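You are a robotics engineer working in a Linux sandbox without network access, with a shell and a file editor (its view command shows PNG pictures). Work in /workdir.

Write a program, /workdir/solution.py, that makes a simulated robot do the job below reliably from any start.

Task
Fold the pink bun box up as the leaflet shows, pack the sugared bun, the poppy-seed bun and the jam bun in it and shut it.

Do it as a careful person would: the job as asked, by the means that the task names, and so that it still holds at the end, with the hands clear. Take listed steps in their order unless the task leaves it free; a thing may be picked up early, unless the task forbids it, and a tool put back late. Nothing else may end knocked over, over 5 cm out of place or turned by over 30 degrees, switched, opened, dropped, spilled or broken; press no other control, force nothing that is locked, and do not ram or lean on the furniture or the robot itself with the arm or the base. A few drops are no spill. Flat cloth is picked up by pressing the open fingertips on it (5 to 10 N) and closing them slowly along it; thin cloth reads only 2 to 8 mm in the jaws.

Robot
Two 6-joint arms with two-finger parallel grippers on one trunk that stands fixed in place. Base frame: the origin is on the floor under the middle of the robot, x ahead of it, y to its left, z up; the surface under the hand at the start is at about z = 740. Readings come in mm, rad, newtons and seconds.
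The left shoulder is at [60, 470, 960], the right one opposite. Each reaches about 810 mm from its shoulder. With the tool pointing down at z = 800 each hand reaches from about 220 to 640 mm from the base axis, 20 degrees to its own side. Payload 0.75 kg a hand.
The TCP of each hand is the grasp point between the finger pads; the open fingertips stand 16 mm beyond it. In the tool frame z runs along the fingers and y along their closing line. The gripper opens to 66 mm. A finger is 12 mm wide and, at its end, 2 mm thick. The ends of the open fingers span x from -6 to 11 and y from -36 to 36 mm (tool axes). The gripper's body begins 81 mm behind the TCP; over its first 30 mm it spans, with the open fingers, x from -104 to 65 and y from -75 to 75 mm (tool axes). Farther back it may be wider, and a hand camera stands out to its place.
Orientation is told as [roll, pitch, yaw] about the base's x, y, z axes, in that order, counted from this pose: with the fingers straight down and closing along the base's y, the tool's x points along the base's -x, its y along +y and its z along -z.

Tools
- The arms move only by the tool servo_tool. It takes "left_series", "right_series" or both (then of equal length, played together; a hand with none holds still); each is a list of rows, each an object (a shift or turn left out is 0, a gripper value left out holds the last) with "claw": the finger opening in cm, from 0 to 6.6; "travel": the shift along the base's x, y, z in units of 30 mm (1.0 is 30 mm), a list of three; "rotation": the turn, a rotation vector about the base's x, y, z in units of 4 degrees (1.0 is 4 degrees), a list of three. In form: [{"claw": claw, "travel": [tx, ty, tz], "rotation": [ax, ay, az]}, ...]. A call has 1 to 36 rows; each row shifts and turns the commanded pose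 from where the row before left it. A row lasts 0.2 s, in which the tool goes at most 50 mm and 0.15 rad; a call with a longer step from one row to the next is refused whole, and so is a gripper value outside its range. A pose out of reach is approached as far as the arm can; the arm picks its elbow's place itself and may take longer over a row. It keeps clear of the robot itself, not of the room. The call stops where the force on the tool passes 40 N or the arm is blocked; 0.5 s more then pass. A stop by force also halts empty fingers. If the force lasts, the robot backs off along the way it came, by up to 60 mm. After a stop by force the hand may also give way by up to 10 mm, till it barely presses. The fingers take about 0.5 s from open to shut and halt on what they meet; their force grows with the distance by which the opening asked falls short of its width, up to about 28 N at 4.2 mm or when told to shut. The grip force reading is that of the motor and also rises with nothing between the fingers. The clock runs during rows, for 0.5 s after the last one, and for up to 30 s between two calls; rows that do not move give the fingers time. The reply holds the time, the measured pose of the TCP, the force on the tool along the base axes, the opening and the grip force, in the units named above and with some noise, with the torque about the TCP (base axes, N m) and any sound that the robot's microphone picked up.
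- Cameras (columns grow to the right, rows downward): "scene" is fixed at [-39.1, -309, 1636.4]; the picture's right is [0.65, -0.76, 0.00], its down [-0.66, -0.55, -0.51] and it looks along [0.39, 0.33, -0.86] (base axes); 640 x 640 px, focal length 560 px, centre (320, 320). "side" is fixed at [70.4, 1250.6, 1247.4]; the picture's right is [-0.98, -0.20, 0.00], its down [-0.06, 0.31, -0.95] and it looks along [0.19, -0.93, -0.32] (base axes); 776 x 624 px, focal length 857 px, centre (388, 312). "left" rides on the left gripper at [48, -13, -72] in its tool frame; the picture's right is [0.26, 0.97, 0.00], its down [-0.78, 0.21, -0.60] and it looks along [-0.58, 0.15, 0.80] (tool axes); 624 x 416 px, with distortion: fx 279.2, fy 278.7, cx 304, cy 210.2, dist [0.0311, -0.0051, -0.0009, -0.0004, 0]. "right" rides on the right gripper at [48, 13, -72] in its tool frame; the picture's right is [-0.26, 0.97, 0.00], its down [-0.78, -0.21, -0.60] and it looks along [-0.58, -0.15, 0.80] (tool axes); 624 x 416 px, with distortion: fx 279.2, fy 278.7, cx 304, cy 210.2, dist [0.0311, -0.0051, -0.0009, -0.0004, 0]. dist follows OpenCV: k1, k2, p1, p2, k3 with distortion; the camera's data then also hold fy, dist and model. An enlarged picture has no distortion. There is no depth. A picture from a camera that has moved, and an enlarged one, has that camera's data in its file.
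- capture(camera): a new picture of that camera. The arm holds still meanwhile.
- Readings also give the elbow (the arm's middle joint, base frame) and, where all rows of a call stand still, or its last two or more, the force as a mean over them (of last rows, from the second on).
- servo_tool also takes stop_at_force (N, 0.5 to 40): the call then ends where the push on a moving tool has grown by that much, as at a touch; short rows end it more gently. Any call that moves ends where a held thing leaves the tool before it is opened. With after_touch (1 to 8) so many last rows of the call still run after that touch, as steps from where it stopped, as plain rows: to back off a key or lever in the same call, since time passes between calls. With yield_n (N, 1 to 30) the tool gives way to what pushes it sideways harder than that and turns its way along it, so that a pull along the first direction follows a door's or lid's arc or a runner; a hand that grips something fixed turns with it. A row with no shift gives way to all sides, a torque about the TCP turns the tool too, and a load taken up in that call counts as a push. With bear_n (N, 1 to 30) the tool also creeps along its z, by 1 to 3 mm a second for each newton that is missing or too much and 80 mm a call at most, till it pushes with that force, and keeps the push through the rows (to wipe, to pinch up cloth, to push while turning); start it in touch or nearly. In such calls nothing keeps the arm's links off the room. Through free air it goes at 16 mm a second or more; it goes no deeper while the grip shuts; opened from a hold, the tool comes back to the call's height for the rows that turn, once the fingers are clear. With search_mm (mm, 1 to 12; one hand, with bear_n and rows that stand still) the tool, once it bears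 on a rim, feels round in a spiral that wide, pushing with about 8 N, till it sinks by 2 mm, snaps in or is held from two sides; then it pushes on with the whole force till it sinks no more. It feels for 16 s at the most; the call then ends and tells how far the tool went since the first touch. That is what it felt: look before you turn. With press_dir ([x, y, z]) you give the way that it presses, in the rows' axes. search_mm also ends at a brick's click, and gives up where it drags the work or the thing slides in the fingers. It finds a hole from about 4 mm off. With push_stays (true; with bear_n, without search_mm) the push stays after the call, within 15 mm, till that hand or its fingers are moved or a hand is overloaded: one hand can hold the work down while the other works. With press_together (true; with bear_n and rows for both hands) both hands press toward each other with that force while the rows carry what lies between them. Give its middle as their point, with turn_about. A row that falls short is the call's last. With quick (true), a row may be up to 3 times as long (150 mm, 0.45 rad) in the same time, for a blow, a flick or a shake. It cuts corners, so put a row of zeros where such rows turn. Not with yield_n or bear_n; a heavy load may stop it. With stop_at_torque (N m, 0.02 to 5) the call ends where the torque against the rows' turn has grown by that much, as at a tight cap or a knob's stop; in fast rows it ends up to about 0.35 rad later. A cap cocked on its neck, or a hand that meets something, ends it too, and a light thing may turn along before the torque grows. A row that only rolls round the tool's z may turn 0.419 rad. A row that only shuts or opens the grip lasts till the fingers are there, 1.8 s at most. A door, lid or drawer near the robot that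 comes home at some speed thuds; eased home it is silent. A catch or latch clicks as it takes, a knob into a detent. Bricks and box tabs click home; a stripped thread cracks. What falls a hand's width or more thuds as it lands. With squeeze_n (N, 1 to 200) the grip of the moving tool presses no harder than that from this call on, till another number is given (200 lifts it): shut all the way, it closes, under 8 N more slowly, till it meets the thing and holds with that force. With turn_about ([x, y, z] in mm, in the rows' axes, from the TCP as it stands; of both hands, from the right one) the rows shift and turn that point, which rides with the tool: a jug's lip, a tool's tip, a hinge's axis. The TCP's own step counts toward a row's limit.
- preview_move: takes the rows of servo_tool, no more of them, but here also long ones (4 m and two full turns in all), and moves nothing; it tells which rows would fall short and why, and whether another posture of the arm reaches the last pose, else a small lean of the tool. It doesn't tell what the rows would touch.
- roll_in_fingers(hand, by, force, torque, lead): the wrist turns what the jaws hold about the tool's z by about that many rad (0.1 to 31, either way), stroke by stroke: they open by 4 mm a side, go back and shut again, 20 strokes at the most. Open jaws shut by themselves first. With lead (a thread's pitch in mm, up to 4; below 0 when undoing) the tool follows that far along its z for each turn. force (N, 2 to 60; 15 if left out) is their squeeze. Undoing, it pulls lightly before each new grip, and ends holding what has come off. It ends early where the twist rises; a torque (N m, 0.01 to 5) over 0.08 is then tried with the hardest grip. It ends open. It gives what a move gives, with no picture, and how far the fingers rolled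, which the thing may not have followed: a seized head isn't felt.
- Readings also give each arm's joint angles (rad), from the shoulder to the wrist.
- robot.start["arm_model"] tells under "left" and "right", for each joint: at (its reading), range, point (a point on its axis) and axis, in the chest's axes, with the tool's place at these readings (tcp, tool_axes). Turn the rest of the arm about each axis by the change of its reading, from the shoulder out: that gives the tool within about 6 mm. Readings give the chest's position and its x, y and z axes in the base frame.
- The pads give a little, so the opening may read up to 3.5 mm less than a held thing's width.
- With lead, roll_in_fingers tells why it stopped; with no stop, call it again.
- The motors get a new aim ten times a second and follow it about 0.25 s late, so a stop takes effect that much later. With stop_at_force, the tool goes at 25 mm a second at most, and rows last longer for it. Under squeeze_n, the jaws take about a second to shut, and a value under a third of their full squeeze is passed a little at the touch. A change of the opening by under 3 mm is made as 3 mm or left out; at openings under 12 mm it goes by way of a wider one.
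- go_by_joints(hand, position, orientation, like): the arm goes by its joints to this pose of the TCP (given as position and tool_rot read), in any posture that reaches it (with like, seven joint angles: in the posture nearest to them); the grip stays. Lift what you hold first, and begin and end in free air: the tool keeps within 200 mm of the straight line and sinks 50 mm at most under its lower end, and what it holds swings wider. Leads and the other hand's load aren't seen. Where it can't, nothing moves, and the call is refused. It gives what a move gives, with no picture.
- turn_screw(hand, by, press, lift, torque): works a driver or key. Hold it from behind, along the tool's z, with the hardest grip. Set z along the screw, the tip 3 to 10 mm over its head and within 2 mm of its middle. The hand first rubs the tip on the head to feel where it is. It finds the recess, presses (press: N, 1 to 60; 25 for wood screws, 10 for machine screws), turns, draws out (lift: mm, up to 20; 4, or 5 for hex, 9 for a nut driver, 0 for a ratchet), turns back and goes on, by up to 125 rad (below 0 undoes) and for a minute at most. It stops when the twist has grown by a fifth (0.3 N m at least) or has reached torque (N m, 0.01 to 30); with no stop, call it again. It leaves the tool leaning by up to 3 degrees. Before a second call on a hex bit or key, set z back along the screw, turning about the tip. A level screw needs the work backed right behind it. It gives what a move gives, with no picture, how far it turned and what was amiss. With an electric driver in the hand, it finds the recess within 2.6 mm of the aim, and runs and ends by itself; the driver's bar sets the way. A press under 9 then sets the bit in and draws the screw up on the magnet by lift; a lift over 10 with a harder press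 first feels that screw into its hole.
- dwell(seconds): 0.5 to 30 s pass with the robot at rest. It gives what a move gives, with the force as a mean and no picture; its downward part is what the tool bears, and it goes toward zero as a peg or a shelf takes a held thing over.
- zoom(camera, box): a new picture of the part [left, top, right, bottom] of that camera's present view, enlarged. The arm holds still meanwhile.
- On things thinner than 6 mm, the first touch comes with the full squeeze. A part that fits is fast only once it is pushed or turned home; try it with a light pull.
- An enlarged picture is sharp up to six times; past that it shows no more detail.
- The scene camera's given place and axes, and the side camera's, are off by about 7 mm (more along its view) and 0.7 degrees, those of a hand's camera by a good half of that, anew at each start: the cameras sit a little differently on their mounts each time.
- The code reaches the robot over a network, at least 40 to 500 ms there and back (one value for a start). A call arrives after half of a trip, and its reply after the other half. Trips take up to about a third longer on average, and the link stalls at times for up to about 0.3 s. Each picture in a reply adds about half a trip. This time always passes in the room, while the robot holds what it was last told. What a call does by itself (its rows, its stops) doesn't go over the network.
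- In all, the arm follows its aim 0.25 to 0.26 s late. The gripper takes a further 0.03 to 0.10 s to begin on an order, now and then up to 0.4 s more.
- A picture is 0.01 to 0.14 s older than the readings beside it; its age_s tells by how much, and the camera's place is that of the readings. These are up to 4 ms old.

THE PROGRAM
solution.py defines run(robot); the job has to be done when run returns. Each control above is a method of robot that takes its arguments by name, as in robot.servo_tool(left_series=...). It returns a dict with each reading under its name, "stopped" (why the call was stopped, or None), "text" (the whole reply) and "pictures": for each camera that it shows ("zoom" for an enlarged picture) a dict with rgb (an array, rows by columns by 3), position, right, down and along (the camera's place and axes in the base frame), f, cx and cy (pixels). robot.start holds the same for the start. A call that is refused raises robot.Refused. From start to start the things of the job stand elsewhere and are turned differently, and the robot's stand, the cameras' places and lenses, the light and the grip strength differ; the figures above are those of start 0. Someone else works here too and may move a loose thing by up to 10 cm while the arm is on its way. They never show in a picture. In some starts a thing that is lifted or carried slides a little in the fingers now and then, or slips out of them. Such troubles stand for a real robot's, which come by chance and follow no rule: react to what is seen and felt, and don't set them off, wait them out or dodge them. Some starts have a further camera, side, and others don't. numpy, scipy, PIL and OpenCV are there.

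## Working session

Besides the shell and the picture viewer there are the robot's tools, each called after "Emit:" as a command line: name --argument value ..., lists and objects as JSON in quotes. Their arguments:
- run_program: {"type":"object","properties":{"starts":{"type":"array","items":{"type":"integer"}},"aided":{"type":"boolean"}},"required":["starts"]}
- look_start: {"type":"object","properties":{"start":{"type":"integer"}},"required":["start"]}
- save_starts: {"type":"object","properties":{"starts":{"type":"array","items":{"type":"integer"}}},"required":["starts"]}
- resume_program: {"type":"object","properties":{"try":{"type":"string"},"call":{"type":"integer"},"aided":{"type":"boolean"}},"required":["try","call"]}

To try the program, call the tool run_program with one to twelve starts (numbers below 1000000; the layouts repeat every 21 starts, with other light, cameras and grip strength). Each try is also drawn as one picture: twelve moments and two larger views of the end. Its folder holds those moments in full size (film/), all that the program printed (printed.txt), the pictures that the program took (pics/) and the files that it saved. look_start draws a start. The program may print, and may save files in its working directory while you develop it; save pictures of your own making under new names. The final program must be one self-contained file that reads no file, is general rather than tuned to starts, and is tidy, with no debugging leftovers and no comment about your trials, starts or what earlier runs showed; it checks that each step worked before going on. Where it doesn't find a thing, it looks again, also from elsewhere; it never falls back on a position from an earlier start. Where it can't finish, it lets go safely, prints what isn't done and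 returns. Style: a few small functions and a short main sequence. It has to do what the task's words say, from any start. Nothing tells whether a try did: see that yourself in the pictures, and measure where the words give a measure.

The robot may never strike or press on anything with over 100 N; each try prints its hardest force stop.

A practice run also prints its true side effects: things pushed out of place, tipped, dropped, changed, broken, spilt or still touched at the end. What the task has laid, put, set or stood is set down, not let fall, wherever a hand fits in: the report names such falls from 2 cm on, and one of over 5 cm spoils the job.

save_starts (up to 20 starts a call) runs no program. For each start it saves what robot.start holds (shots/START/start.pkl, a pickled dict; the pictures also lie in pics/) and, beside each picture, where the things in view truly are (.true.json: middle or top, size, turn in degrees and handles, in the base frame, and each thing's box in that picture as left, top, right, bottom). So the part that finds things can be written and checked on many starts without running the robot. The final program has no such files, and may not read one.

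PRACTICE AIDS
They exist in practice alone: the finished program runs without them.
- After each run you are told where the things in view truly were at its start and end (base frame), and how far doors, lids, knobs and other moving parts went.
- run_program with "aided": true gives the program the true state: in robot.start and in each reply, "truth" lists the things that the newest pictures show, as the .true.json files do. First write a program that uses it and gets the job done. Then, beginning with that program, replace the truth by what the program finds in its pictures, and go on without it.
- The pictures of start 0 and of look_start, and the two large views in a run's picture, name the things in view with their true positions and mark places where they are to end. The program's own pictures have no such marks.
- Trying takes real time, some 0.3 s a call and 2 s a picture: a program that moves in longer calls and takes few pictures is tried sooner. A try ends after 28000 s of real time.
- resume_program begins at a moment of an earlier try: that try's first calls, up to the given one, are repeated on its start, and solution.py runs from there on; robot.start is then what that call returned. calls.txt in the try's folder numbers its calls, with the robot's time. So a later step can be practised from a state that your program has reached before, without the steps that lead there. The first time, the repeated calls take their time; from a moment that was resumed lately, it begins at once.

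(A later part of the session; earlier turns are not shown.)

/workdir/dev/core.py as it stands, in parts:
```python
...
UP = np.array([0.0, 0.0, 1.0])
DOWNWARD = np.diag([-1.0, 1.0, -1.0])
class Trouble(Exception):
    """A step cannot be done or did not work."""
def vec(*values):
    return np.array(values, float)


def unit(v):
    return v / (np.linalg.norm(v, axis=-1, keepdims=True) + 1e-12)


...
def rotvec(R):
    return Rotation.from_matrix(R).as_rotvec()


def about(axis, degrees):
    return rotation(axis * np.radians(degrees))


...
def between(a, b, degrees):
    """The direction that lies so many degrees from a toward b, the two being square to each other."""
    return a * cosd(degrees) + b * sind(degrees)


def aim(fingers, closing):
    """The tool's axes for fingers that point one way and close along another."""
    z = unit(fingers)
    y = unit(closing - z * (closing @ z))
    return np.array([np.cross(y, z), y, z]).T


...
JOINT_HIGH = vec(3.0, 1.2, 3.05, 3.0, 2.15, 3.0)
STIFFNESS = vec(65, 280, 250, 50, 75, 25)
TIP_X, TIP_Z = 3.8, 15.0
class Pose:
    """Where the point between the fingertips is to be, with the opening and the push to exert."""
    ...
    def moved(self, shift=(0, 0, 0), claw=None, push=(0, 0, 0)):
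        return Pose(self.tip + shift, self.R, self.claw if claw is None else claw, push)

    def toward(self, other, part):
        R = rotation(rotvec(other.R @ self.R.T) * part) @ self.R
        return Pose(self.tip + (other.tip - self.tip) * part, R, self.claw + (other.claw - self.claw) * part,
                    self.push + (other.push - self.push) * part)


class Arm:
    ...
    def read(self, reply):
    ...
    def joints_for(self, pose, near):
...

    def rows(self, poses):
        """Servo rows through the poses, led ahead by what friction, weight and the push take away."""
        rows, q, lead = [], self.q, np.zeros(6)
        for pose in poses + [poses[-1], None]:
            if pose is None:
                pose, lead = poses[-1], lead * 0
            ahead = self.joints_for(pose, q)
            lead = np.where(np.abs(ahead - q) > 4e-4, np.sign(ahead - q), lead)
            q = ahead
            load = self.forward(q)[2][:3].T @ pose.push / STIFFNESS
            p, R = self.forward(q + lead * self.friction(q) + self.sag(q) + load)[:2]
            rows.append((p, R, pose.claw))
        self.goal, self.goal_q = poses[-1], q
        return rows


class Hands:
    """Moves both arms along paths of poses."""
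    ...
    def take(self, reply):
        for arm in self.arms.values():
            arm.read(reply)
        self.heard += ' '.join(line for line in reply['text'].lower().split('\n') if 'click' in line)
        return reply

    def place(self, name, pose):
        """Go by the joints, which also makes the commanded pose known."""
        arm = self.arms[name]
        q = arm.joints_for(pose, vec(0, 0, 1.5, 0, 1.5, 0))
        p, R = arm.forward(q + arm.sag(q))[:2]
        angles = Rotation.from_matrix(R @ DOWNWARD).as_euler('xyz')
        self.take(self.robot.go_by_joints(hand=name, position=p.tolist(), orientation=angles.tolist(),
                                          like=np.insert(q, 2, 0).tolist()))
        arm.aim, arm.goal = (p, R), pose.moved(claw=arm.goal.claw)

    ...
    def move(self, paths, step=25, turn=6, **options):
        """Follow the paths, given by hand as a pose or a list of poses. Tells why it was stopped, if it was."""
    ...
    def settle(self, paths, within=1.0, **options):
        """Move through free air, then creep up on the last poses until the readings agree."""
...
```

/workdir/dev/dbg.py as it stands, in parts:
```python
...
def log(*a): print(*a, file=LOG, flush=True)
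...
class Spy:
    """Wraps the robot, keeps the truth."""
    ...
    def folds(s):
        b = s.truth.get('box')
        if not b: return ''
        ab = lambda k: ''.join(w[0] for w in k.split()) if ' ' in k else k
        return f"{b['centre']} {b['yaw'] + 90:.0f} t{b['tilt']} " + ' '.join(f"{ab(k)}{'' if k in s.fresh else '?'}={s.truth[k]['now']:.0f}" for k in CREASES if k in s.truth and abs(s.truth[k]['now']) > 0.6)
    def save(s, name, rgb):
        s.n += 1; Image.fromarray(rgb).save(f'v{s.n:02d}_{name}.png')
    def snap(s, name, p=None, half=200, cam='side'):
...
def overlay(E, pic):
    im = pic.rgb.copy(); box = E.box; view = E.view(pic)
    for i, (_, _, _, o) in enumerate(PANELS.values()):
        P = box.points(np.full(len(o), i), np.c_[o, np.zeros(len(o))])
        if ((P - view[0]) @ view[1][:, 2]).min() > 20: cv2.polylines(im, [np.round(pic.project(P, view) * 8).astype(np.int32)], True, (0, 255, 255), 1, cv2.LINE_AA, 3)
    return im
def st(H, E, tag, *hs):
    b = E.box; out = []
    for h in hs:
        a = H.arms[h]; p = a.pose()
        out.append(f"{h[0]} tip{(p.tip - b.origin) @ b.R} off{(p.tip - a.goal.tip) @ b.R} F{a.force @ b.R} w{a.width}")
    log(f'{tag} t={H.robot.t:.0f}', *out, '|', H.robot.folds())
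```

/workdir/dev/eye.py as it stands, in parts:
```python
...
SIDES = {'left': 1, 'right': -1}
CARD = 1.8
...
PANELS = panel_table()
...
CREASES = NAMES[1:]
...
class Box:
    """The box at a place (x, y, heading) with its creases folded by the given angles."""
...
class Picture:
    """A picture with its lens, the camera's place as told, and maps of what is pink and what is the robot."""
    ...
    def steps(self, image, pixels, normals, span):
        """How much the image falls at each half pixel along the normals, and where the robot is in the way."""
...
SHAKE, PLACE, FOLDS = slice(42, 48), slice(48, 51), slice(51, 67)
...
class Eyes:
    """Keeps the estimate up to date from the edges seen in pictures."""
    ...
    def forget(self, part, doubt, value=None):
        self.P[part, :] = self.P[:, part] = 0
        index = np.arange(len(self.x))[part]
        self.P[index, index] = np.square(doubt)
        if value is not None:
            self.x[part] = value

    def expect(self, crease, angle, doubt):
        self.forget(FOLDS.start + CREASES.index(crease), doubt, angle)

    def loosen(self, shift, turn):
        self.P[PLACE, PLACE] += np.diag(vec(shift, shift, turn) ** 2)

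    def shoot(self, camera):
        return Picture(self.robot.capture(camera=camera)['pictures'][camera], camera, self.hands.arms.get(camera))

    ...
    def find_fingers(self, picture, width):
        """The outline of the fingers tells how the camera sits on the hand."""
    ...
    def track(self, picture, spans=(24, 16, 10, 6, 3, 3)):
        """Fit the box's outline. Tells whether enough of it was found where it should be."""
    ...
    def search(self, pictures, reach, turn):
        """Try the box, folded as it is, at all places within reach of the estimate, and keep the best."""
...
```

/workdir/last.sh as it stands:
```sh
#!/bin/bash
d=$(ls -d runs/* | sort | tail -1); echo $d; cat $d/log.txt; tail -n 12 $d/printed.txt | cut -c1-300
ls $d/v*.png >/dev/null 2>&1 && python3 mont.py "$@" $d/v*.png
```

```bash
cd /workdir; cat runs/017_start14/calls.txt | head -8; cat runs/017_start14/calls.txt | tail -3; tail -5 runs/017_start14/printed.txt | cut -c1-400; cat mont.py; cat dev/t7.py; python3 - <<'E'
import json,glob
for s in range(20):
    T={}
    for f in glob.glob(f'shots/{s}/pics/*.true.json'):
        for t in json.load(open(f))['things']: T[t['name']]=t
    b=T['pink bun box'];p=T.get('bun platter')
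    print(s,b['centre'][:2],b['yaw']+90,'plat',p and (p['centre'][:2],p['yaw']),'side' if glob.glob(f'shots/{s}/pics/*side.png') else '', [k for k in T if 'bun' not in k])
E
```

```text
1 3.4 s go_by_joints
2 4.8 s go_by_joints
3 7.4 s servo_tool
4 7.5 s capture
5 9.6 s servo_tool
6 9.7 s capture
7 12.6 s servo_tool
8 12.7 s capture
65 179.6 s dwell
66 181.3 s servo_tool
67 181.4 s zoom
import sys
from PIL import Image, ImageDraw
def mont(files,out='pics/a.png',cols=None,w=None):
    ims=[Image.open(f).convert('RGB') for f in files]
    n=len(ims); cols=cols or (1 if n==1 else 2 if n<=4 else 3 if n<=9 else 4)
    w=w or min(max(m.width for m in ims),1600//cols)
    ims=[m.resize((w,int(m.height*w/m.width)),Image.LANCZOS) for m in ims]
    rows=[ims[i:i+cols] for i in range(0,n,cols)]
    W=Image.new('RGB',(w*cols,sum(max(m.height for m in r) for r in rows)))
    y=0;k=0
    for r in rows:
        for i,m in enumerate(r):
            ImageDraw.Draw(m).text((4,4),files[k].split('/')[-1],fill=(255,255,0));k+=1
            W.paste(m,(i*w,y))
        y+=max(m.height for m in r)
    W.save(out)
if __name__=='__main__':
    a=sys.argv[1:];kw={}
    while a[0].startswith('-'):
        k=a.pop(0);v=a.pop(0)
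        if k=='-c':kw['cols']=int(v)
        if k=='-w':kw['w']=int(v)
        if k=='-o':kw['out']=v
    mont(a,**kw)
import sys,pickle,json,glob
exec(open('dev/core.py').read());exec(open('dev/eye.py').read())
tiles=[]
for s in range(20):
    T={}
    for f in glob.glob(f'shots/{s}/pics/*.true.json'):
        tr=json.load(open(f));tr=tr if isinstance(tr,list) else tr['things']
        for t in tr: T[t['name']]=t
    st=pickle.load(open(f'shots/{s}/start.pkl','rb'))
    k=3.2;px=lambda p:np.round(np.c_[(620-np.array(p)[:,1])/k,(850-np.array(p)[:,0])/k]).astype(np.int32)
    Y,X=np.meshgrid(620-np.arange(350)*k,850-np.arange(240)*k);P=np.stack([X,Y,X*0+740],-1)
    im=np.zeros((240,350,3),np.uint8)
    for c in ('side','scene'):
        if c in st['pictures']:
            p=Picture(st['pictures'][c],c);q=p.project(P,p.told).astype(np.float32);w=cv2.remap(p.rgb,q[...,0],q[...,1],1)
            m=w.mean(2)>np.where(im.mean(2)>70,70,im.mean(2));im[m]=w[m]
    b=T['pink bun box'];B=Box([*b['centre'][:2],b['yaw']+90],dict.fromkeys(CREASES,0))
    for i,(_,_,_,o) in enumerate(PANELS.values()): cv2.polylines(im,[px(B.points(np.full(len(o),i),np.c_[o,o[:,0]*0]))],True,(200,0,100),1)
    for n,t in T.items():
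        if 'box' in n or 'size' not in t: continue
        c=np.array(t.get('centre',t.get('top')));R=about_z(t.get('yaw',0));sz=t['size']
        cv2.polylines(im,[px([c+R@vec(a*sz[0]/2,b*sz[1]/2,0) for a,b in((1,1),(1,-1),(-1,-1),(-1,1))])],True,(255,255,0),1)
    for y in (470,-470): cv2.circle(im,tuple(px([[60,y]])[0]),int(595/k),(0,255,255),1)
    cv2.polylines(im,[px([[160,620],[160,-500]])],False,(255,0,0),1)
    cv2.putText(im,str(s),(3,15),0,.6,(255,255,255),2);tiles.append(im)
cv2.imwrite('pics/a.png',np.vstack([np.hstack(tiles[i:i+4]) for i in range(0,20,4)])[...,::-1])
0 [282.0, 162.0] -14.0 plat ([381.0, -192.0], -83.0) side []
1 [366.0, 112.0] 21.0 plat ([469.0, -197.0], -98.0) side []
2 [312.0, 71.0] 27.0 plat ([478.0, -330.0], -157.0) side []
3 [382.0, 265.0] 3.0 plat None side []
4 [336.0, 70.0] -39.0 plat ([499.0, -262.0], 60.0) side []
5 [301.0, 163.0] -27.0 plat ([426.0, -260.0], -172.0) side []
6 [376.0, 36.0] -13.0 plat ([520.0, -292.0], 151.0) side ['kefir jar lid']
7 [310.0, 30.0] -17.0 plat ([482.0, -203.0], -107.0) side []
8 [264.0, 301.0] 19.0 plat ([419.0, -153.0], 101.0) side []
9 [327.0, 121.0] -32.0 plat ([490.0, -243.0], 88.0) side []
10 [320.0, 189.0] -22.0 plat ([357.0, -216.0], 54.0) side []
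11 [328.0, 246.0] -9.0 plat None side ['kefir jar lid', 'kefir maker']
12 [281.0, 60.0] 34.0 plat ([498.0, -365.0], -128.0) side []
13 [340.0, 68.0] 15.0 plat ([515.0, -193.0], 7.0) side []
14 [319.0, 96.0] 8.0 plat ([554.0, -263.0], -159.0) side []
15 [352.0, 149.0] 24.0 plat ([365.0, -217.0], 118.0) side []
16 [273.0, 157.0] 16.0 plat ([483.0, -213.0], -23.0) side []
17 [292.0, 184.0] 18.0 plat None side []
18 [386.0, 114.0] -33.0 plat None side []
19 [432.0, 194.0] 12.0 plat None side ['kefir jar lid', 'kefir maker']
```

```bash
cd /workdir; sed -i "s/R=about_z(t.get('yaw',0))/R=about(UP,t.get('yaw',0))/" dev/t7.py; python3 dev/t7.py
```

```text
(no output)
```

View /workdir/pics/a.png

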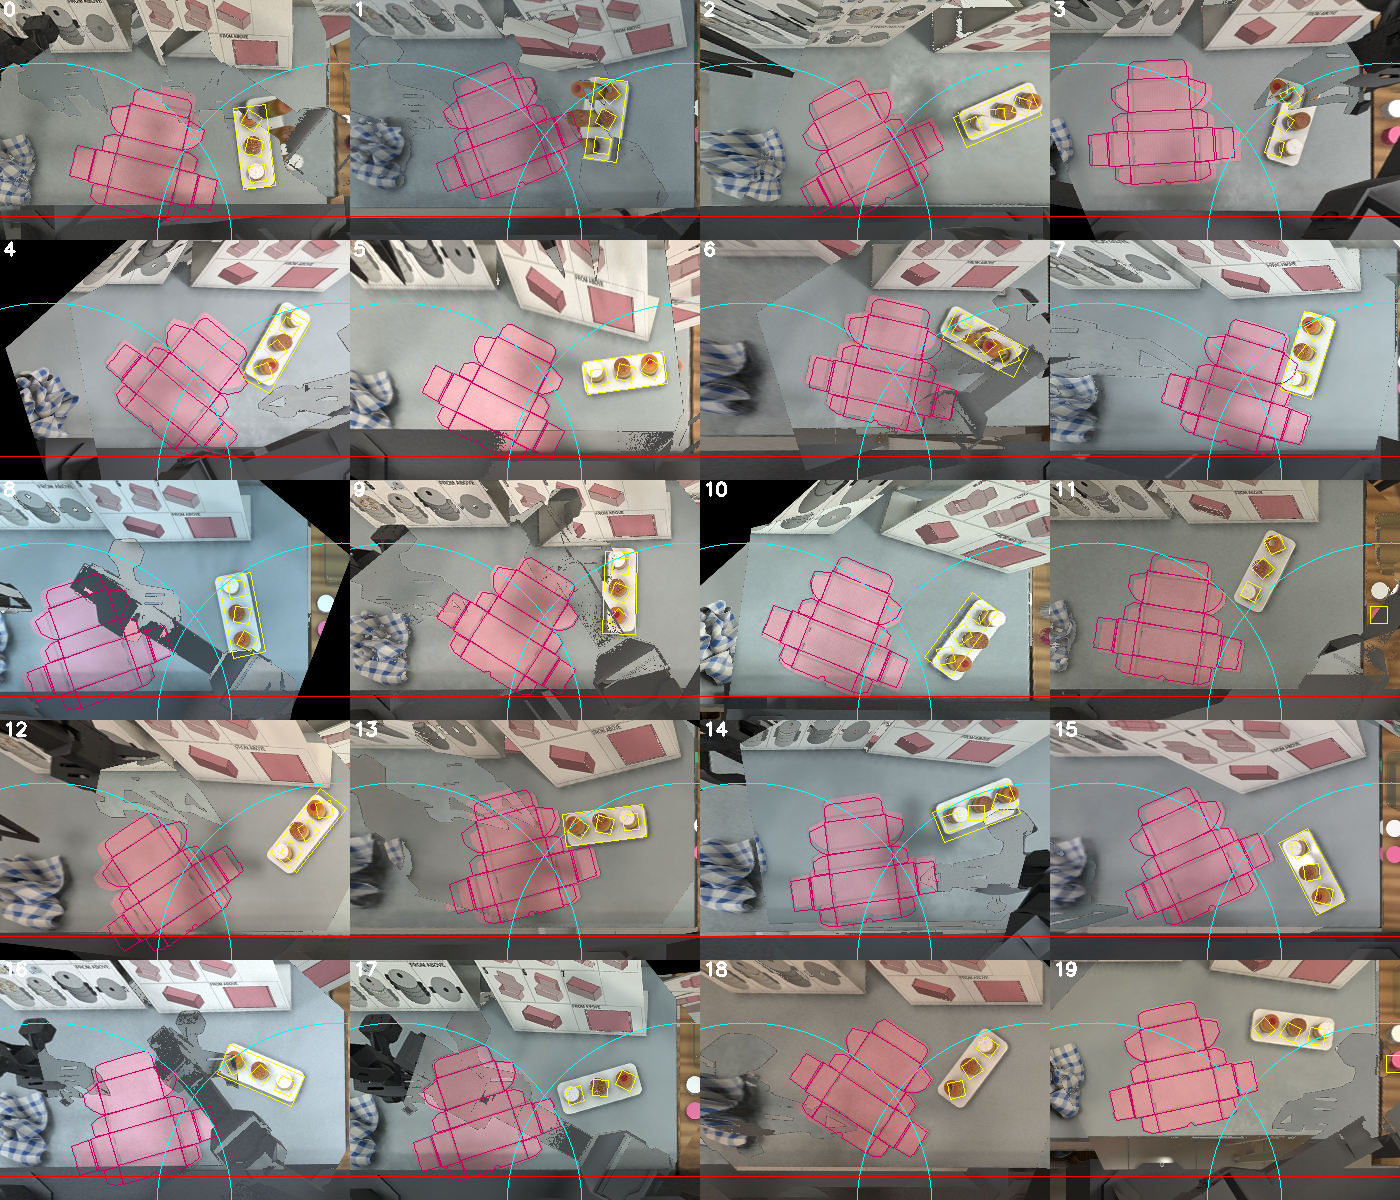

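```bash
cd /workdir; python3 - <<'E'
s=open('dev/core.py').read()
s=s.replace('''def aim(fingers, closing):
    """The tool's axes for fingers that point one way and close along another."""
    z = unit(fingers)
    y = unit(closing - z * (closing @ z))
    return np.array([np.cross(y, z), y, z]).T
''','''def aim(fingers, bulk):
    """The tool's axes for fingers that point one way, with the hand's bulky side toward another."""
    z = unit(fingers)
    x = unit(z * (bulk @ z) - bulk)
    return np.array([x, np.cross(z, x), z]).T
''')
s=s.replace("STIFFNESS =","RELAXED = vec(0, 0, 1.5, 0, 1.5, 0)\nSTIFFNESS =")
s=s.replace("arm.joints_for(pose, vec(0, 0, 1.5, 0, 1.5, 0))","arm.joints_for(pose, RELAXED)")
s=s.replace('''    def toward(self''','''    def drawn_back(self, distance):
        return self.moved(-self.R[:, 2] * distance)

    def toward(self''')
s=s.replace('''    def rows(self, poses):''','''    def reaches(self, poses, spare=8):
        """Whether the arm can follow the poses, with a little to spare."""
        q = RELAXED
        try:
            for pose in poses:
                q = self.joints_for(pose.moved(unit(pose.tip - self.shoulder) * spare), q)
        except Trouble:
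            return False
        return True

    def rows(self, poses):''')
open('dev/core.py','w').write(s)
E
cat > dev/rig.py <<'E'


# ---------------------------------------------------------------- moving about the box

OTHER = {'left': 'right', 'right': 'left'}


class Rig:
    """The hands and the eyes, with the moves that all steps share."""

    def __init__(self, robot):
        self.robot, self.hands = robot, Hands(robot)
        self.arms, self.move, self.eyes = self.hands.arms, self.hands.move, Eyes(self.hands)

    @property
    def box(self):
        return self.eyes.box

    def travel(self, name, pose, back=70):
        """Go to a pose by way of one drawn back along the fingers."""
        self.hands.place(name, pose.drawn_back(back))
        self.hands.settle({name: pose})

    def retreat(self, name, back=80):
        goal = self.arms[name].goal
        self.move({name: [goal.drawn_back(3), goal.drawn_back(back)]})

    def park(self, name):
        self.hands.place(name, Pose(vec(270, 400 * SIDES[name], 1020), DOWNWARD))

    def first_in_reach(self, name, paths):
        """The first of the paths that the arm can follow."""
        for index, path in enumerate(paths):
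            if self.arms[name].reaches([path[0].drawn_back(70)] + path):
                return index
        raise Trouble(f'the {name} hand cannot reach its work')

    def look(self, name):
        picture = self.eyes.shoot(name)
        found = self.eyes.track(picture)
        dbg_look(self, picture, found)
        return found

    def hold(self, name, u=22, push=18):
        """Press the base to the table from the hand's own side."""
        box, s = self.box, SIDES[name]
        pose = Pose(box.at(u, 84 * s, CARD + 2.7), aim(between(-UP, -s * box.v, 33), -s * box.v), 14)
        self.travel(name, pose.moved(UP * 6))
        self.move({name: pose.moved(push=-UP * push)}, step=3)

    def drag(self, name, place, v=40):
        """Slide the box to a place with two fingertips on its base."""
        def fingers(where, height=0.0, push=0):
            box = Box(where, self.box.angles)
            return Pose(box.at(0, v * SIDES[name], CARD + height), aim(-UP, box.u), 66, -UP * push)

        arm, start = self.arms[name], self.box.place
        self.travel(name, fingers(start, 6))
        self.move({name: fingers(start, 0, 9)}, step=3)
        pressed, target = arm.pose(), vec(*place)
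        for _ in range(3):
            self.move({name: fingers(target, 0, 9)}, step=8, turn=2)
            now = arm.pose()
            turn = np.degrees(rotvec(now.R @ pressed.R.T)[2])
            reached = np.r_[(now.tip + about(UP, turn) @ (self.box.origin - pressed.tip))[:2], start[2] + turn]
            if (np.abs(place - reached) < (4, 4, 1.5)).all():
                break
            target = target + (place - reached)
        self.move({name: [fingers(reached, 8), fingers(reached, 110)]})
        self.eyes.forget(PLACE, vec(6, 6, 3), reached)
        self.look(name)


def survey(rig):
    """Find the blank, and look at it from several sides with each hand to learn where the hands truly are."""
    eyes = rig.eyes
    pictures = [Picture(rig.robot.start['pictures'][name], name, rig.arms.get(name)) for name in ('left', 'right', 'scene')]
    for picture in pictures[:2]:
        eyes.find_fingers(picture, 66)
    eyes.x[PLACE] = 380, 150, 0
    eyes.search(pictures, 256, 64)
    for picture in pictures:
        eyes.track(picture)
    rig.park('right')
    for name, arm in rig.arms.items():
        for u, v, height, swing, lean in ((-90, 0, 170, -25, 10), (-40, 90, 110, -60, 0), (-60, -60, 90, 3, 25),
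                                          (-110, 20, 60, -25, 0), (60, 40, 130, -35, -15)):
            spot = rig.box.at(u, v * arm.side, height)
            out = unit((spot - arm.shoulder) * [1, 1, 0])
            views = [[Pose(spot - out * back, about(np.cross(out, UP), lean + min(back / 4, 20))
                           @ about(UP, swing * arm.side) @ DOWNWARD, 66)] for back in range(0, 400, 20)]
            rig.move({name: views[rig.first_in_reach(name, views)]}, step=45, turn=8)
            rig.look(name)
        rig.park(name)
E
cat > dev/ops.py <<'E'


# ---------------------------------------------------------------- folding

def fold_over_path(hinge, out, length, R, top):
    """One pad catches a flat flap's edge, lifts it by friction and pushes it on over its crease."""
    outer = R[:, 1] * np.sign(R[:, 1] @ out)
    lean = np.degrees(np.arcsin(-outer[2]))
    low = 4.9 * abs(R[2, 0]) + 2.3 * abs(outer[2])

    def pad(angle, radius, press=0.0, down=0.0, up=0.0):
        along = between(out, UP, angle)
        return Pose(hinge + along * radius + UP * (low + up) - outer * 33, R, 66, -along * press - UP * down)

    steep = 66 - lean
    return ([pad(0, length + 4, up=6), pad(0, length + 3, down=4), pad(0, length, 3, 4), pad(0, length, 6, 3)],
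            [pad(a, length, 6) for a in np.linspace(0, steep, 6)[1:]] + [pad(steep - 3, length * 0.7)]
            + [pad(a, length * 0.7, up=CARD * 2 * a / 180) for a in np.linspace(steep, top, 8)[1:]])


def fold_over(rig, name, crease, u, v, bulk, top=176):
    def paths():
        box = rig.box
        _, at, out, _ = PANELS[crease]
        length = (vec(u, v, 0) - at) @ out
        hinge, out = box.at(u, v) - box.R @ out * length, box.R @ out
        side = box.R @ bulk
        return [fold_over_path(hinge, out, length, aim(between(between(-UP, -out, lean), side, pitch), side), top)
                for lean, pitch in ((2, 0), (12, 0), (12, 20), (22, 20), (30, 30), (36, 36))]

    choice = rig.first_in_reach(name, [a + b for a, b in paths()])
    rig.travel(name, paths()[choice][0][0].moved(UP * 6))
    rig.look(name)
    catch, sweep = paths()[choice]
    rig.hands.settle({name: catch[0]})
    rig.move({name: catch[1:]}, step=2); st(rig, f'catch{choice}', name)
    rig.move({name: sweep[:3]}, step=8); st(rig, 'lift', name)
    rig.move({name: sweep[3:]}, step=12); st(rig, 'over', name)
    rig.move({name: [pose.moved(UP * 3) for pose in sweep[:7:-1]] + [sweep[6].moved(UP * 5), sweep[6].moved(UP * 45)]}, step=15)
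    rig.eyes.expect(crease, 85, 12)
    rig.eyes.loosen(2, 1)
    rig.look(name); st(rig, 'done', name)
E
python3 - <<'E'
s=open('/workdir/dev/dbg.py').read()
i=s.index('def st(H')
s=s[:i]+'''def st(rig, tag, *hs):
    b = rig.box; out = []
    for h in hs:
        a = rig.arms[h]; p = a.pose()
        out.append(f"{h[0]} tip{(p.tip - b.origin) @ b.R} off{(p.tip - a.goal.tip) @ b.R} F{a.force @ b.R} w{a.width}")
    log(f'{tag} t={rig.robot.t:.0f}', *out, '|', rig.robot.folds())
SAVE_LOOKS = [False]
def ab(k): return ''.join(w[0] for w in k.split()) if ' ' in k else k
def dbg_look(rig, pic, found):
    if not found or SAVE_LOOKS[0]:
        b = rig.box
        log('   look', pic.camera, found, rig.eyes.good, '/', rig.eyes.shown, b.place, ' '.join(f'{ab(k)}={a:.0f}' for k, a in b.angles.items() if abs(a) > 1.5))
        if not found or SAVE_LOOKS[0] > 1: rig.robot.save('look', overlay(rig.eyes, pic))
def checkpoint(rig, name):
    rig.hands.take(rig.robot.dwell(seconds=0.5))
    state = dict(name=name, calls=rig.robot.calls, eyes={k: v for k, v in vars(rig.eyes).items() if k not in ('hands', 'robot')}, truth=rig.robot.truth,
                 rig={k: v for k, v in vars(rig).items() if k not in ('hands', 'robot', 'arms', 'move', 'eyes')},
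                 arms={n: {**vars(a), 'goal': vars(a.goal)} for n, a in rig.arms.items()})
    pickle.dump(state, open(f'ck_{name}.pkl', 'wb')); log('CHECKPOINT', name, rig.robot.calls)
def stages(robot, steps, until=None):
    import base64, traceback
    robot = Spy(robot); rig = Rig(robot); names = [n for n, _ in steps]; first = 0
    if RESUME:
        state = pickle.loads(base64.b64decode(RESUME)); first = names.index(state['name']) + 1
        vars(rig.eyes).update(state['eyes']); vars(rig).update(state['rig']); robot.calls = state['calls']; robot.truth = state['truth']
        for n, a in rig.arms.items(): vars(a).update(state['arms'][n]); a.goal = Pose(**a.goal)
    try:
        for n, f in steps[first:]:
            log('==', n); f(rig); checkpoint(rig, n)
            if n == until: break
    except Exception:
        log(traceback.format_exc()[-700:])
        try: robot.snap('fail', rig.box.at(0, 0, 70), 260)
        except Exception: pass
    return rig
RESUME = None
'''
open('/workdir/dev/dbg.py','w').write(s)
E
cat > mk.sh <<'E'
#!/bin/bash
# mk.sh experiment.py [run-folder checkpoint]
cat dev/core.py dev/eye.py dev/rig.py dev/ops.py dev/dbg.py $1 > solution.py
if [ -n "$2" ]; then python3 - "$2" "$3" <<'P'
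import sys,base64,glob,re
d=glob.glob(f'runs/{sys.argv[1]}*')[0];b=open(f'{d}/ck_{sys.argv[2]}.pkl','rb').read()
open('solution.py','a').write(f"\nRESUME = {base64.b64encode(b)!r}\n")
print(d,[l for l in open(d+'/log.txt') if l.startswith(f'CHECKPOINT {sys.argv[2]} ')])
P
fi
python3 -m py_compile solution.py
E
cat > dev/s1.py <<'E'


def s_survey(rig):
    survey(rig); SAVE_LOOKS[0] = 1
    rig.drag('left', vec(345, Y0, 0)); st(rig, 'dragged', 'left')
def s_lbe(rig):
    rig.park('left'); rig.hold('right'); st(rig, 'hold', 'right')
    fold_over(rig, 'left', 'left back ear', 79, 151.8, vec(1, 0, 0))
def s_front(rig):
    rig.retreat('left', 30)
    fold_over(rig, 'left', 'front', -114.7, 28, vec(0, 1, 0)); rig.robot.snap('front', rig.box.at(0, 0, 60), 260)
def s_rbe(rig):
    rig.retreat('left', 30); rig.retreat('right', 120); rig.park('right'); rig.hold('left', 10); st(rig, 'hold', 'left')
    fold_over(rig, 'right', 'right back ear', 79, -151.8, vec(1, 0, 0)); rig.robot.snap('rbe', rig.box.at(0, 0, 60), 260)
Y0 = 200
def run(robot):
    stages(robot, [('survey', s_survey), ('lbe', s_lbe), ('front', s_front), ('rbe', s_rbe)])
E
./mk.sh dev/s1.py
```

```text
(no output)
```

Emit:
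run_program --starts '[10]' --aided true

```text
start 10: the program ran to its end; ended at 123 s after 74 calls; force stops 0; side effects: bb box is still touched; picture: runs/018_start10/film.png
truly, at the start (base frame, mm): pink bun box middle [320.0, 189.0, 741.0], turned -112.0 degrees; sugared bun middle [425.0, -267.0, 762.0], turned -126.0 degrees; pink bun box inside top [324.0, 188.0, 742.0], turned -112.0 degrees; poppy-seed bun middle [357.0, -216.0, 762.0], turned -57.0 degrees; jam bun middle [289.0, -165.0, 762.0], turned 14.0 degrees; bun platter middle [357.0, -216.0, 745.0], turned 54.0 degrees; pink bun box right inner wall middle [244.0, 1.0, 741.0], turned to 0.0 degrees (shut 90.0, open 0.0); pink bun box right outer wall middle [269.0, 62.0, 741.0], turned to -0.0 degrees (shut 90.0, open 0.0); pink bun box right front ear middle [196.0, 102.0, 741.0], turned to -0.0 degrees (shut 90.0, open 0.0); pink bun box right wall top middle [256.0, 31.0, 741.0], turned to 0.0 degrees (shut 90.0, open 0.0); pink bun box right back ear middle [349.0, 40.0, 741.0], turned to 0.0 degrees (shut 90.0, open 0.0); pink bun box front wall middle [242.0, 221.0, 741.0], turned to 0.0 degrees (shut 90.0, open 0.0); pink bun box right lid wing middle [432.0, 14.0, 741.0], turned to 0.0 degrees (shut 90.0, open 0.0); pink bun box back wall middle [399.0, 157.0, 741.0], turned to -0.0 degrees (shut 90.0, open 0.0); pink bun box lid middle [476.0, 126.0, 741.0], turned to -0.0 degrees (shut 90.0, open 0.0); pink bun box left front ear middle [291.0, 338.0, 741.0], turned to -0.0 degrees (shut 90.0, open 0.0)
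truly, at the end (base frame, mm): pink bun box middle [332.0, 192.0, 741.0], turned -113.0 degrees; sugared bun middle [425.0, -267.0, 762.0], turned -126.0 degrees; pink bun box inside top [336.0, 191.0, 742.0], turned -113.0 degrees; poppy-seed bun middle [357.0, -216.0, 762.0], turned -57.0 degrees; jam bun middle [289.0, -165.0, 762.0], turned 14.0 degrees; pink bun box left outer wall middle [385.0, 318.0, 741.0], turned to 0.2 degrees (shut 90.0, open 0.0); pink bun box left front ear middle [305.0, 341.0, 741.0], turned to 0.0 degrees (shut 90.0, open 0.0); pink bun box left wall top middle [398.0, 349.0, 741.0], turned to -0.3 degrees (shut 90.0, open 0.0); pink bun box left inner wall middle [411.0, 379.0, 741.0], turned to 0.2 degrees (shut 90.0, open 0.0); pink bun box left back ear middle [458.0, 277.0, 741.0], turned to 0.0 degrees (shut 90.0, open 0.0); pink bun box front wall middle [254.0, 225.0, 742.0], turned to 1.0 degrees (shut 90.0, open 0.0); pink bun box back wall middle [410.0, 159.0, 741.0], turned to -0.0 degrees (shut 90.0, open 0.0); pink bun box left lid wing middle [535.0, 238.0, 741.0], turned to 0.0 degrees (shut 90.0, open 0.0); pink bun box lid middle [487.0, 127.0, 741.0], turned to 0.0 degrees (shut 90.0, open 0.0); pink bun box right front ear middle [206.0, 107.0, 742.0], turned to -0.0 degrees (shut 90.0, open 0.0); pink bun box right outer wall middle [279.0, 66.0, 741.0], turned to 0.0 degrees (shut 90.0, open 0.0)
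truly, parts that move: pink bun box right inner wall turns from 90 (shut) to 0 (open) degrees: 0 at the start, 0 to 0 on the way, -0 at the end; pink bun box right outer wall turns from 90 (shut) to 0 (open) degrees: -0 at the start, -0 to 0.1 on the way, 0 at the end; pink bun box right front ear turns from 90 (shut) to 0 (open) degrees: -0 at the start, -0 to -0 on the way, -0 at the end; pink bun box right wall top turns from 90 (shut) to 0 (open) degrees: 0 at the start, 0 to 0 on the way, -0 at the end; pink bun box right back ear turns from 90 (shut) to 0 (open) degrees: 0 at the start, 0 to 0.1 on the way, 0.1 at the end; pink bun box front wall turns from 90 (shut) to 0 (open) degrees: 0 at the start, -0.1 to 1 on the way, 1 at the end; pink bun box right lid wing turns from 90 (shut) to 0 (open) degrees: 0 at the start, 0 to 0.1 on the way, 0.1 at the end; pink bun box back wall turns from 90 (shut) to 0 (open) degrees: -0 at the start, -0 to 0.1 on the way, -0 at the end
```

```bash
cd /workdir; ./last.sh
```

```text
runs/018_start10
== survey
   look left False 21 / 164 [343.1 201.3   0.2] 
dragged t=50 l tip[ -0.2  41.1 112.2] off[-0.2  1.1  0.4] F[-0.3  0.  -1.3] w66.0 | [329.0, 192.0, 741.0] -22 t0 
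CHECKPOINT survey 33
== lbe
hold t=61 r tip[ 20.8 -85.6   4. ] off[-1.2 -1.6 -0.5] F[-1.6 -2.1 15.4] w13.8 | [329.0, 193.0, 741.0] -22 t0 
   look left False 3 / 106 [343.1 201.3   0.2] 
catch0 t=71 l tip[ 78.4 115.2   2.6] off[-0.6 -3.6  1.4] F[0.6 4.1 2.9] w66.0 | [329.0, 193.0, 741.0] -22 t0 
lift t=74 l tip[72.7 99.5 29.9] off[-6.3 -8.9 -1.4] F[-0.9  0.4 -0.3] w66.0 | [329.0, 193.0, 741.0] -22 t0 
over t=77 l tip[77.  39.4  8.5] off[-2.   2.6  1.4] F[-3.1  2.3  0.2] w66.0 | [329.0, 193.0, 741.0] -22 t0 
   look left False 8 / 136 [343.1 201.3   0.2] lbe=85
done t=80 l tip[79.4 77.9 82.5] off[0.4 1.5 1.4] F[-1.2  0.5 -1.5] w66.0 | [329.0, 193.0, 741.0] -22 t0 
CHECKPOINT lbe 51
== front
   look left False 7 / 98 [343.1 201.3   0.2] lbe=85
catch0 t=93 l tip[-83.6  30.    1.3] off[-1.9  2.   0. ] F[-6.4  0.2  5.8] w66.0 | [330.0, 193.0, 741.0] -22 t0 
lift t=95 l tip[-61.9  32.   39.1] off[ 6.6  4.  -0.1] F[ 0.7 -0.1 -0.5] w66.0 | [332.0, 193.0, 741.0] -23 t0 front=1
over t=99 l tip[21.4 28.8  8.7] off[-0.9  0.8  0.9] F[-1.2  0.2  0.2] w66.0 | [332.0, 193.0, 741.0] -23 t0 front=1
   look left False 8 / 109 [343.1 201.3   0.2] front=85 lbe=85
done t=102 l tip[-29.2  27.6  89.5] off[-1.2 -0.4 -0.5] F[-0.8  0.9 -1.6] w66.0 | [332.0, 193.0, 741.0] -23 t0 front=1
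CHECKPOINT front 64
== rbe
hold t=122 l tip[10.2 85.1  4.4] off[ 0.2  1.1 -0.1] F[-2.1  1.2 18.4] w14.4 | [332.0, 192.0, 741.0] -23 t0 front=1
Traceback (most recent call last):
  File "solution.py", line 820, in stages
    log('==', n); f(rig); checkpoint(rig, n)
                  ~^^^^^
  File "solution.py", line 841, in s_rbe
    fold_over(rig, 'right', 'right back ear', 79, -151.8, vec(1, 0, 0)); rig.robot.snap('rbe', rig.box.at(0, 0, 60), 260)
    ~~~~~~~~~^^^^^^^^^^^^^^^^^^^^^^^^^^^^^^^^^^^^^^^^^^^^^^^^^^^^^^^^^^
  File "solution.py", line 727, in fold_over
    choice = rig.first_in_reach(name, [a + b for a, b in paths()])
  File "solution.py", line 638, in first_in_reach
    raise Trouble(f'the {name} hand cannot reach its work')
<run_path>.Trouble: the right hand cannot reach its work
```

```bash
cd /workdir; cat > dev/off.py <<'E'
for f in ('core','eye','rig','ops','geo'): exec(open(f'/workdir/dev/{f}.py').read())
np.set_printoptions(precision=1, suppress=True, linewidth=220)
A=arms();flat=dict.fromkeys(CREASES,0)
E
cat > dev/d2.py <<'E'
exec(open('dev/off.py').read())
for x0,y0,hd in ((345,110,0),(345,160,0),(345,200,0),(345,220,0),(320,220,0),(320,220,-15)):
    b=Box((x0,y0,hd),flat);ok=[]
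    for lean in (2,12,22,30,38,45):
        for pitch in (0,20,35):
            p=fold_over_path(b.at(79,-103.5),-b.v,48.3,aim(between(between(-UP,b.v,lean),b.u,pitch),b.u),176)
            if A['right'].reaches(p[0]+p[1]): ok.append((lean,pitch))
    print(x0,y0,hd,ok)
E
python3 dev/d2.py
```

```text
345 110 0 [(12, 20), (12, 35), (22, 20), (22, 35), (30, 0), (30, 20), (30, 35), (38, 0), (38, 20), (38, 35), (45, 0), (45, 20), (45, 35)]
345 160 0 [(22, 35), (30, 20), (30, 35), (38, 20), (38, 35), (45, 0), (45, 20), (45, 35)]
345 200 0 [(38, 35), (45, 20), (45, 35)]
345 220 0 []
320 220 0 [(45, 20), (45, 35)]
320 220 -15 [(38, 0), (38, 20), (45, 0), (45, 20), (45, 35)]
```

```bash
cd /workdir; python3 - <<'E'
s=open('dev/rig.py').read()
i=s.index("    def hold(self"); j=s.index("def survey")
s=s[:i]+'''    def locate(self, name):
        """Look at the box, and search for it if it is not where it was."""
        if self.look(name):
            return
        pictures = [self.eyes.shoot(name), self.eyes.shoot('scene')]
        self.eyes.search(pictures, 112, 40)
        if not self.eyes.track(pictures[0]):
            raise Trouble('the box is not to be seen')

    def pressing(self, name, box, u, v):
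        """The pose in which a hand presses on the flat card, leaning to its own side."""
        inward = -SIDES[name] * box.v
        return Pose(box.at(u, v, CARD + 2.7), aim(between(-UP, inward, 33), inward), 14)

    def hold(self, name, u=22, push=18):
        pose = self.pressing(name, self.box, u, 84 * SIDES[name])
        self.travel(name, pose.moved(UP * 6))
        self.move({name: pose.moved(push=-UP * push)}, step=3)

    def drag(self, place, push=7):
        """Slide the box to a place with a hand on either end."""
        start, spots = self.box, {}
        for name, s in SIDES.items():
            options = [(30, v * s) for v in (84, 135, 200, 0)]
            paths = [[self.pressing(name, box, *spot) for box in (start, Box(place, start.angles))] for spot in options]
            spots[name] = options[self.first_in_reach(name, paths)]
            self.travel(name, self.pressing(name, start, *spots[name]).moved(UP * 6))

        def poses(where, height, force):
            return {name: self.pressing(name, Box(where, start.angles), *spot).moved(UP * height, push=-UP * force)
                    for name, spot in spots.items()}

        def line():
            left, right = (arm.pose().tip for arm in self.arms.values())
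            return (left + right) / 2, np.degrees(np.arctan2(*(left - right)[1::-1]))

        self.move(poses(start.place, 0, push), step=3)
        (middle, heading), reached, target = line(), start.place, vec(*place)
        for _ in range(3):
            way = [poses(reached + (target - reached) * k / 6, 0, push) for k in range(1, 7)]
            self.move({name: [step[name] for step in way] for name in spots}, step=8, turn=2)
            now, turn = line()[0], line()[1] - heading
            reached = np.r_[(now + about(UP, turn) @ (start.origin - middle))[:2], start.place[2] + turn]
            log('drag', reached, self.robot.folds())
            if (np.abs(place - reached) < (5, 5, 2)).all():
                break
            target = target + (place - reached)
        self.move(poses(reached, 8, 0))
        self.move({name: pose.drawn_back(90) for name, pose in poses(reached, 8, 0).items()})
        self.eyes.forget(PLACE, vec(6, 6, 3), reached)
        for name in SIDES:
            self.locate(name)


'''+s[j:]
open('dev/rig.py','w').write(s)
s=open('dev/ops.py').read()
i=s.index("def fold_over_path")
s=s[:i]+'''def fold_over_path(hinge, out, length, bulk, leans, pitch, top):
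    """One pad catches a flat flap's edge, lifts it by friction and pushes it on over its crease."""
    def pad(angle, radius, press=0.0, down=0.0, up=0.0):
        R = aim(between(between(-UP, -out, np.interp(angle, (50, top), leans)), bulk, pitch), bulk)
        outer, along = R[:, 1] * np.sign(R[:, 1] @ out), between(out, UP, angle)
        low = 4.9 * abs(R[2, 0]) + 2.3 * abs(outer[2])
        return Pose(hinge + along * radius + UP * (low + up) - outer * 33, R, 66, -along * press - UP * down)

    steep = 66 - leans[0]
    return ([pad(0, length + 4, up=6), pad(0, length + 3, down=4), pad(0, length, 3, 4), pad(0, length, 6, 3)],
            [pad(a, length, 6) for a in np.linspace(0, steep, 6)[1:]]
            + [pad(a, length * (0.78 - a / 700), up=CARD * 2 * a / 180) for a in np.linspace(steep - 3, top, 8)])


def fold_over(rig, name, crease, u, v, bulk, top=178):
    def paths():
        box = rig.box
        _, at, out, _ = PANELS[crease]
        length = (vec(u, v, 0) - at) @ out
        return [fold_over_path(box.at(*(vec(u, v, 0) - out * length)), box.R @ out, length, box.R @ bulk, leans, pitch, top)
                for leans, pitch in (((2, 2), 0), ((2, 30), 0), ((12, 30), 0), ((12, 30), 20), ((14, 45), 22), ((22, 48), 30))]

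    choice = rig.first_in_reach(name, [a + b for a, b in paths()])
    rig.travel(name, paths()[choice][0][0].moved(UP * 6))
    rig.locate(name)
    catch, sweep = paths()[choice]
    rig.hands.settle({name: catch[0]})
    rig.move({name: catch[1:]}, step=2); st(rig, f'catch{choice}', name)
    rig.move({name: sweep[:3]}, step=8); st(rig, 'lift', name)
    rig.move({name: sweep[3:]}, step=12); st(rig, 'over', name)
    rig.move({name: [pose.moved(UP * 3) for pose in sweep[:6:-1]] + [sweep[5].moved(UP * 5), sweep[5].moved(UP * 45)]}, step=15)
    rig.eyes.expect(crease, 85, 12)
    rig.eyes.loosen(2, 1)
    rig.look(name); st(rig, 'done', name)
'''
open('dev/ops.py','w').write(s)
s=open('dev/s1.py').read()
s=s.replace("rig.drag('left', vec(345, Y0, 0))","rig.drag(vec(345, Y0, 0))").replace("Y0 = 200","Y0 = 190").replace("rig.park('left'); rig.hold('right')","rig.hold('right')")
open('dev/s1.py','w').write(s)
E
./mk.sh dev/s1.py
```

```text
(no output)
```

Emit:
run_program --starts '[10]' --aided true

```text
start 10: the program ran to its end; ended at 167 s after 102 calls; force stops 0; side effects: bb box is still touched; picture: runs/019_start10/film.png
truly, at the start (base frame, mm): pink bun box middle [320.0, 189.0, 741.0], turned -112.0 degrees; sugared bun middle [425.0, -267.0, 762.0], turned -126.0 degrees; pink bun box inside top [324.0, 188.0, 742.0], turned -112.0 degrees; poppy-seed bun middle [357.0, -216.0, 762.0], turned -57.0 degrees; jam bun middle [289.0, -165.0, 762.0], turned 14.0 degrees; bun platter middle [357.0, -216.0, 745.0], turned 54.0 degrees; pink bun box right inner wall middle [244.0, 1.0, 741.0], turned to 0.0 degrees (shut 90.0, open 0.0); pink bun box right outer wall middle [269.0, 62.0, 741.0], turned to -0.0 degrees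 (shut 90.0, open 0.0); pink bun box right front ear middle [196.0, 102.0, 741.0], turned to -0.0 degrees (shut 90.0, open 0.0); pink bun box right wall top middle [256.0, 31.0, 741.0], turned to 0.0 degrees (shut 90.0, open 0.0); pink bun box right back ear middle [349.0, 40.0, 741.0], turned to 0.0 degrees (shut 90.0, open 0.0); pink bun box front wall middle [242.0, 221.0, 741.0], turned to 0.0 degrees (shut 90.0, open 0.0); pink bun box right lid wing middle [432.0, 14.0, 741.0], turned to 0.0 degrees (shut 90.0, open 0.0); pink bun box back wall middle [399.0, 157.0, 741.0], turned to -0.0 degrees (shut 90.0, open 0.0); pink bun box lid middle [476.0, 126.0, 741.0], turned to -0.0 degrees (shut 90.0, open 0.0); pink bun box left front ear middle [291.0, 338.0, 741.0], turned to -0.0 degrees (shut 90.0, open 0.0)
truly, at the end (base frame, mm): pink bun box middle [353.0, 192.0, 741.0], turned -100.0 degrees; sugared bun middle [425.0, -267.0, 762.0], turned -126.0 degrees; pink bun box inside top [357.0, 192.0, 742.0], turned -100.0 degrees; poppy-seed bun middle [357.0, -216.0, 762.0], turned -57.0 degrees; jam bun middle [289.0, -165.0, 762.0], turned 14.0 degrees; pink bun box left outer wall middle [376.0, 327.0, 741.0], turned to 0.1 degrees (shut 90.0, open 0.0); pink bun box left back ear middle [452.0, 280.0, 765.0], turned to 90.7 degrees (shut 90.0, open 0.0); pink bun box left wall top middle [382.0, 360.0, 741.0], turned to -0.1 degrees (shut 90.0, open 0.0); pink bun box right back ear middle [414.0, 58.0, 755.0], turned to 36.1 degrees (shut 90.0, open 0.0); pink bun box left front ear middle [293.0, 332.0, 741.0], turned to 0.0 degrees (shut 90.0, open 0.0); pink bun box left inner wall middle [388.0, 393.0, 741.0], turned to -0.0 degrees (shut 90.0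, open 0.0); pink bun box back wall middle [436.0, 178.0, 741.0], turned to 0.0 degrees (shut 90.0, open 0.0); pink bun box right outer wall middle [330.0, 57.0, 741.0], turned to 0.0 degrees (shut 90.0, open 0.0); pink bun box front wall middle [270.0, 207.0, 741.0], turned to 0.1 degrees (shut 90.0, open 0.0); pink bun box right wall top middle [324.0, 25.0, 741.0], turned to -0.0 degrees (shut 90.0, open 0.0); pink bun box right lid wing middle [499.0, 45.0, 741.0], turned to 0.1 degrees (shut 90.0, open 0.0)
truly, parts that move: pink bun box right inner wall turns from 90 (shut) to 0 (open) degrees: 0 at the start, 0 to 0 on the way, -0 at the end; pink bun box right outer wall turns from 90 (shut) to 0 (open) degrees: -0 at the start, -0 to 0.1 on the way, 0 at the end; pink bun box right front ear turns from 90 (shut) to 0 (open) degrees: -0 at the start, -0 to -0 on the way, 0 at the end; pink bun box right wall top turns from 90 (shut) to 0 (open) degrees: 0 at the start, 0 to 0 on the way, -0 at the end; pink bun box right back ear turns from 90 (shut) to 0 (open) degrees: 0 at the start, 0 to 36.1 on the way, 36.1 at the end; pink bun box front wall turns from 90 (shut) to 0 (open) degrees: 0 at the start, 0 to 0.1 on the way, 0.1 at the end; pink bun box right lid wing turns from 90 (shut) to 0 (open) degrees: 0 at the start, 0 to 0.1 on the way, 0.1 at the end; pink bun box back wall turns from 90 (shut) to 0 (open) degrees: -0 at the start, -0 to 0.1 on the way, 0 at the end
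```

```bash
cd /workdir; ./last.sh
```

```text
runs/019_start10
== survey
drag [338.2 198.9  -6.8] [339.0, 201.0, 741.0] -14 t0 
drag [345.4 192.8  -1.4] [344.0, 197.0, 741.0] -10 t0 
   look left True 182 / 198 [346.9 192.8  -9.5] 
   look right True 152 / 157 [347.5 192.9  -9.5] 
dragged t=61 l tip[  6.4 135.6  89.4] off[-2.5  0.1  1.4] F[-1.8 -0.3  0.7] w13.8 | [348.0, 193.0, 741.0] -10 t0 
CHECKPOINT survey 39
== lbe
hold t=72 r tip[ 19.7 -85.3   4.1] off[-2.3 -1.3 -0.4] F[-1.2 -2.3 16.4] w14.4 | [348.0, 193.0, 741.0] -10 t0 
   look left True 107 / 107 [347.3 193.1  -9.5] 
catch0 t=83 l tip[ 79.5 119.    0.9] off[ 0.5  0.2 -0.4] F[0.6 6.7 5.8] w66.0 | [348.0, 193.0, 741.0] -10 t0 
lift t=85 l tip[ 80.5 108.1  31.4] off[ 1.5 -0.3  0.2] F[0.2 4.8 2.9] w66.0 | [348.0, 193.0, 741.0] -10 t0 lbe=39
over t=89 l tip[80.  45.1  6.6] off[ 1.  -0.   0.9] F[-2.1  1.2  0.9] w66.0 | [349.0, 193.0, 741.0] -10 t0 lbe=172
   look left True 132 / 133 [348.1 193.4  -9.8] lbe=94
done t=92 l tip[78.  88.6 76.5] off[ 0.2  1.8 -0.2] F[-0.4  0.1 -1. ] w66.0 | [349.0, 193.0, 741.0] -10 t0 lbe=91
CHECKPOINT lbe 58
== front
   look left True 101 / 101 [347.3 192.9  -9.7] lbe=94
catch0 t=110 l tip[-81.2  29.2   0.9] off[ 0.5  1.2 -0.4] F[-8.   1.2  3.6] w66.0 | [349.0, 193.0, 741.0] -10 t0 lbe?=91
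lift t=112 l tip[-63.8  30.6  38.7] off[ 4.7  2.6 -0.6] F[-2.5  1.4 -0.4] w66.0 | [351.0, 193.0, 741.0] -11 t0 lbe?=91
over t=116 l tip[15.  27.9  5.2] off[ 3.3 -0.1 -0.7] F[-0.3  1.6 -0.3] w66.0 | [351.0, 193.0, 741.0] -11 t0 lbe=91
   look left False 46 / 97 [347.3 192.9  -9.7] front=85 lbe=94
done t=119 l tip[-43.2  27.4  83.8] off[-2.1 -0.6 -0.7] F[ 0.   0.  -0.4] w66.0 | [351.0, 193.0, 741.0] -11 t0 lbe=91
CHECKPOINT front 75
== rbe
hold t=138 l tip[ 9.2 85.2  4.5] off[-0.8  1.2 -0. ] F[-3.1  1.1 22.2] w14.0 | [350.0, 192.0, 741.0] -11 t0 lbe=91
   look right True 99 / 117 [349.1 192.7 -10.7] front=85 lbe=94
catch4 t=156 r tip[  77.9 -119.6   10. ] off[-1.1  0.2 -0.4] F[ 2.1 -1.8  3.3] w66.0 | [351.0, 192.0, 741.0] -11 t0 lbe=91
lift t=159 r tip[  78.4 -114.4   31.8] off[-0.6 -1.6 -3.5] F[-0.1 -2.4  1.2] w66.0 | [351.0, 192.0, 741.0] -11 t0 lbe=91 rbe=26
over t=162 r tip[ 76.2 -54.5  27.7] off[-2.8  0.3 -3. ] F[ 1.4  2.3 -1.3] w65.6 | [353.0, 192.0, 741.0] -10 t0 lbe=91 rbe=36
   look right True 125 / 150 [351.9 193.4  -9.6] front=85 lbe=94 rbe=80
done t=165 r tip[ 72.9 -96.8  80.7] off[-1.5 -0.2 -1.5] F[ 4.  10.4 -0.1] w66.0 | [353.0, 192.0, 741.0] -10 t0 lbe=91 rbe=36
CHECKPOINT rbe 102
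```

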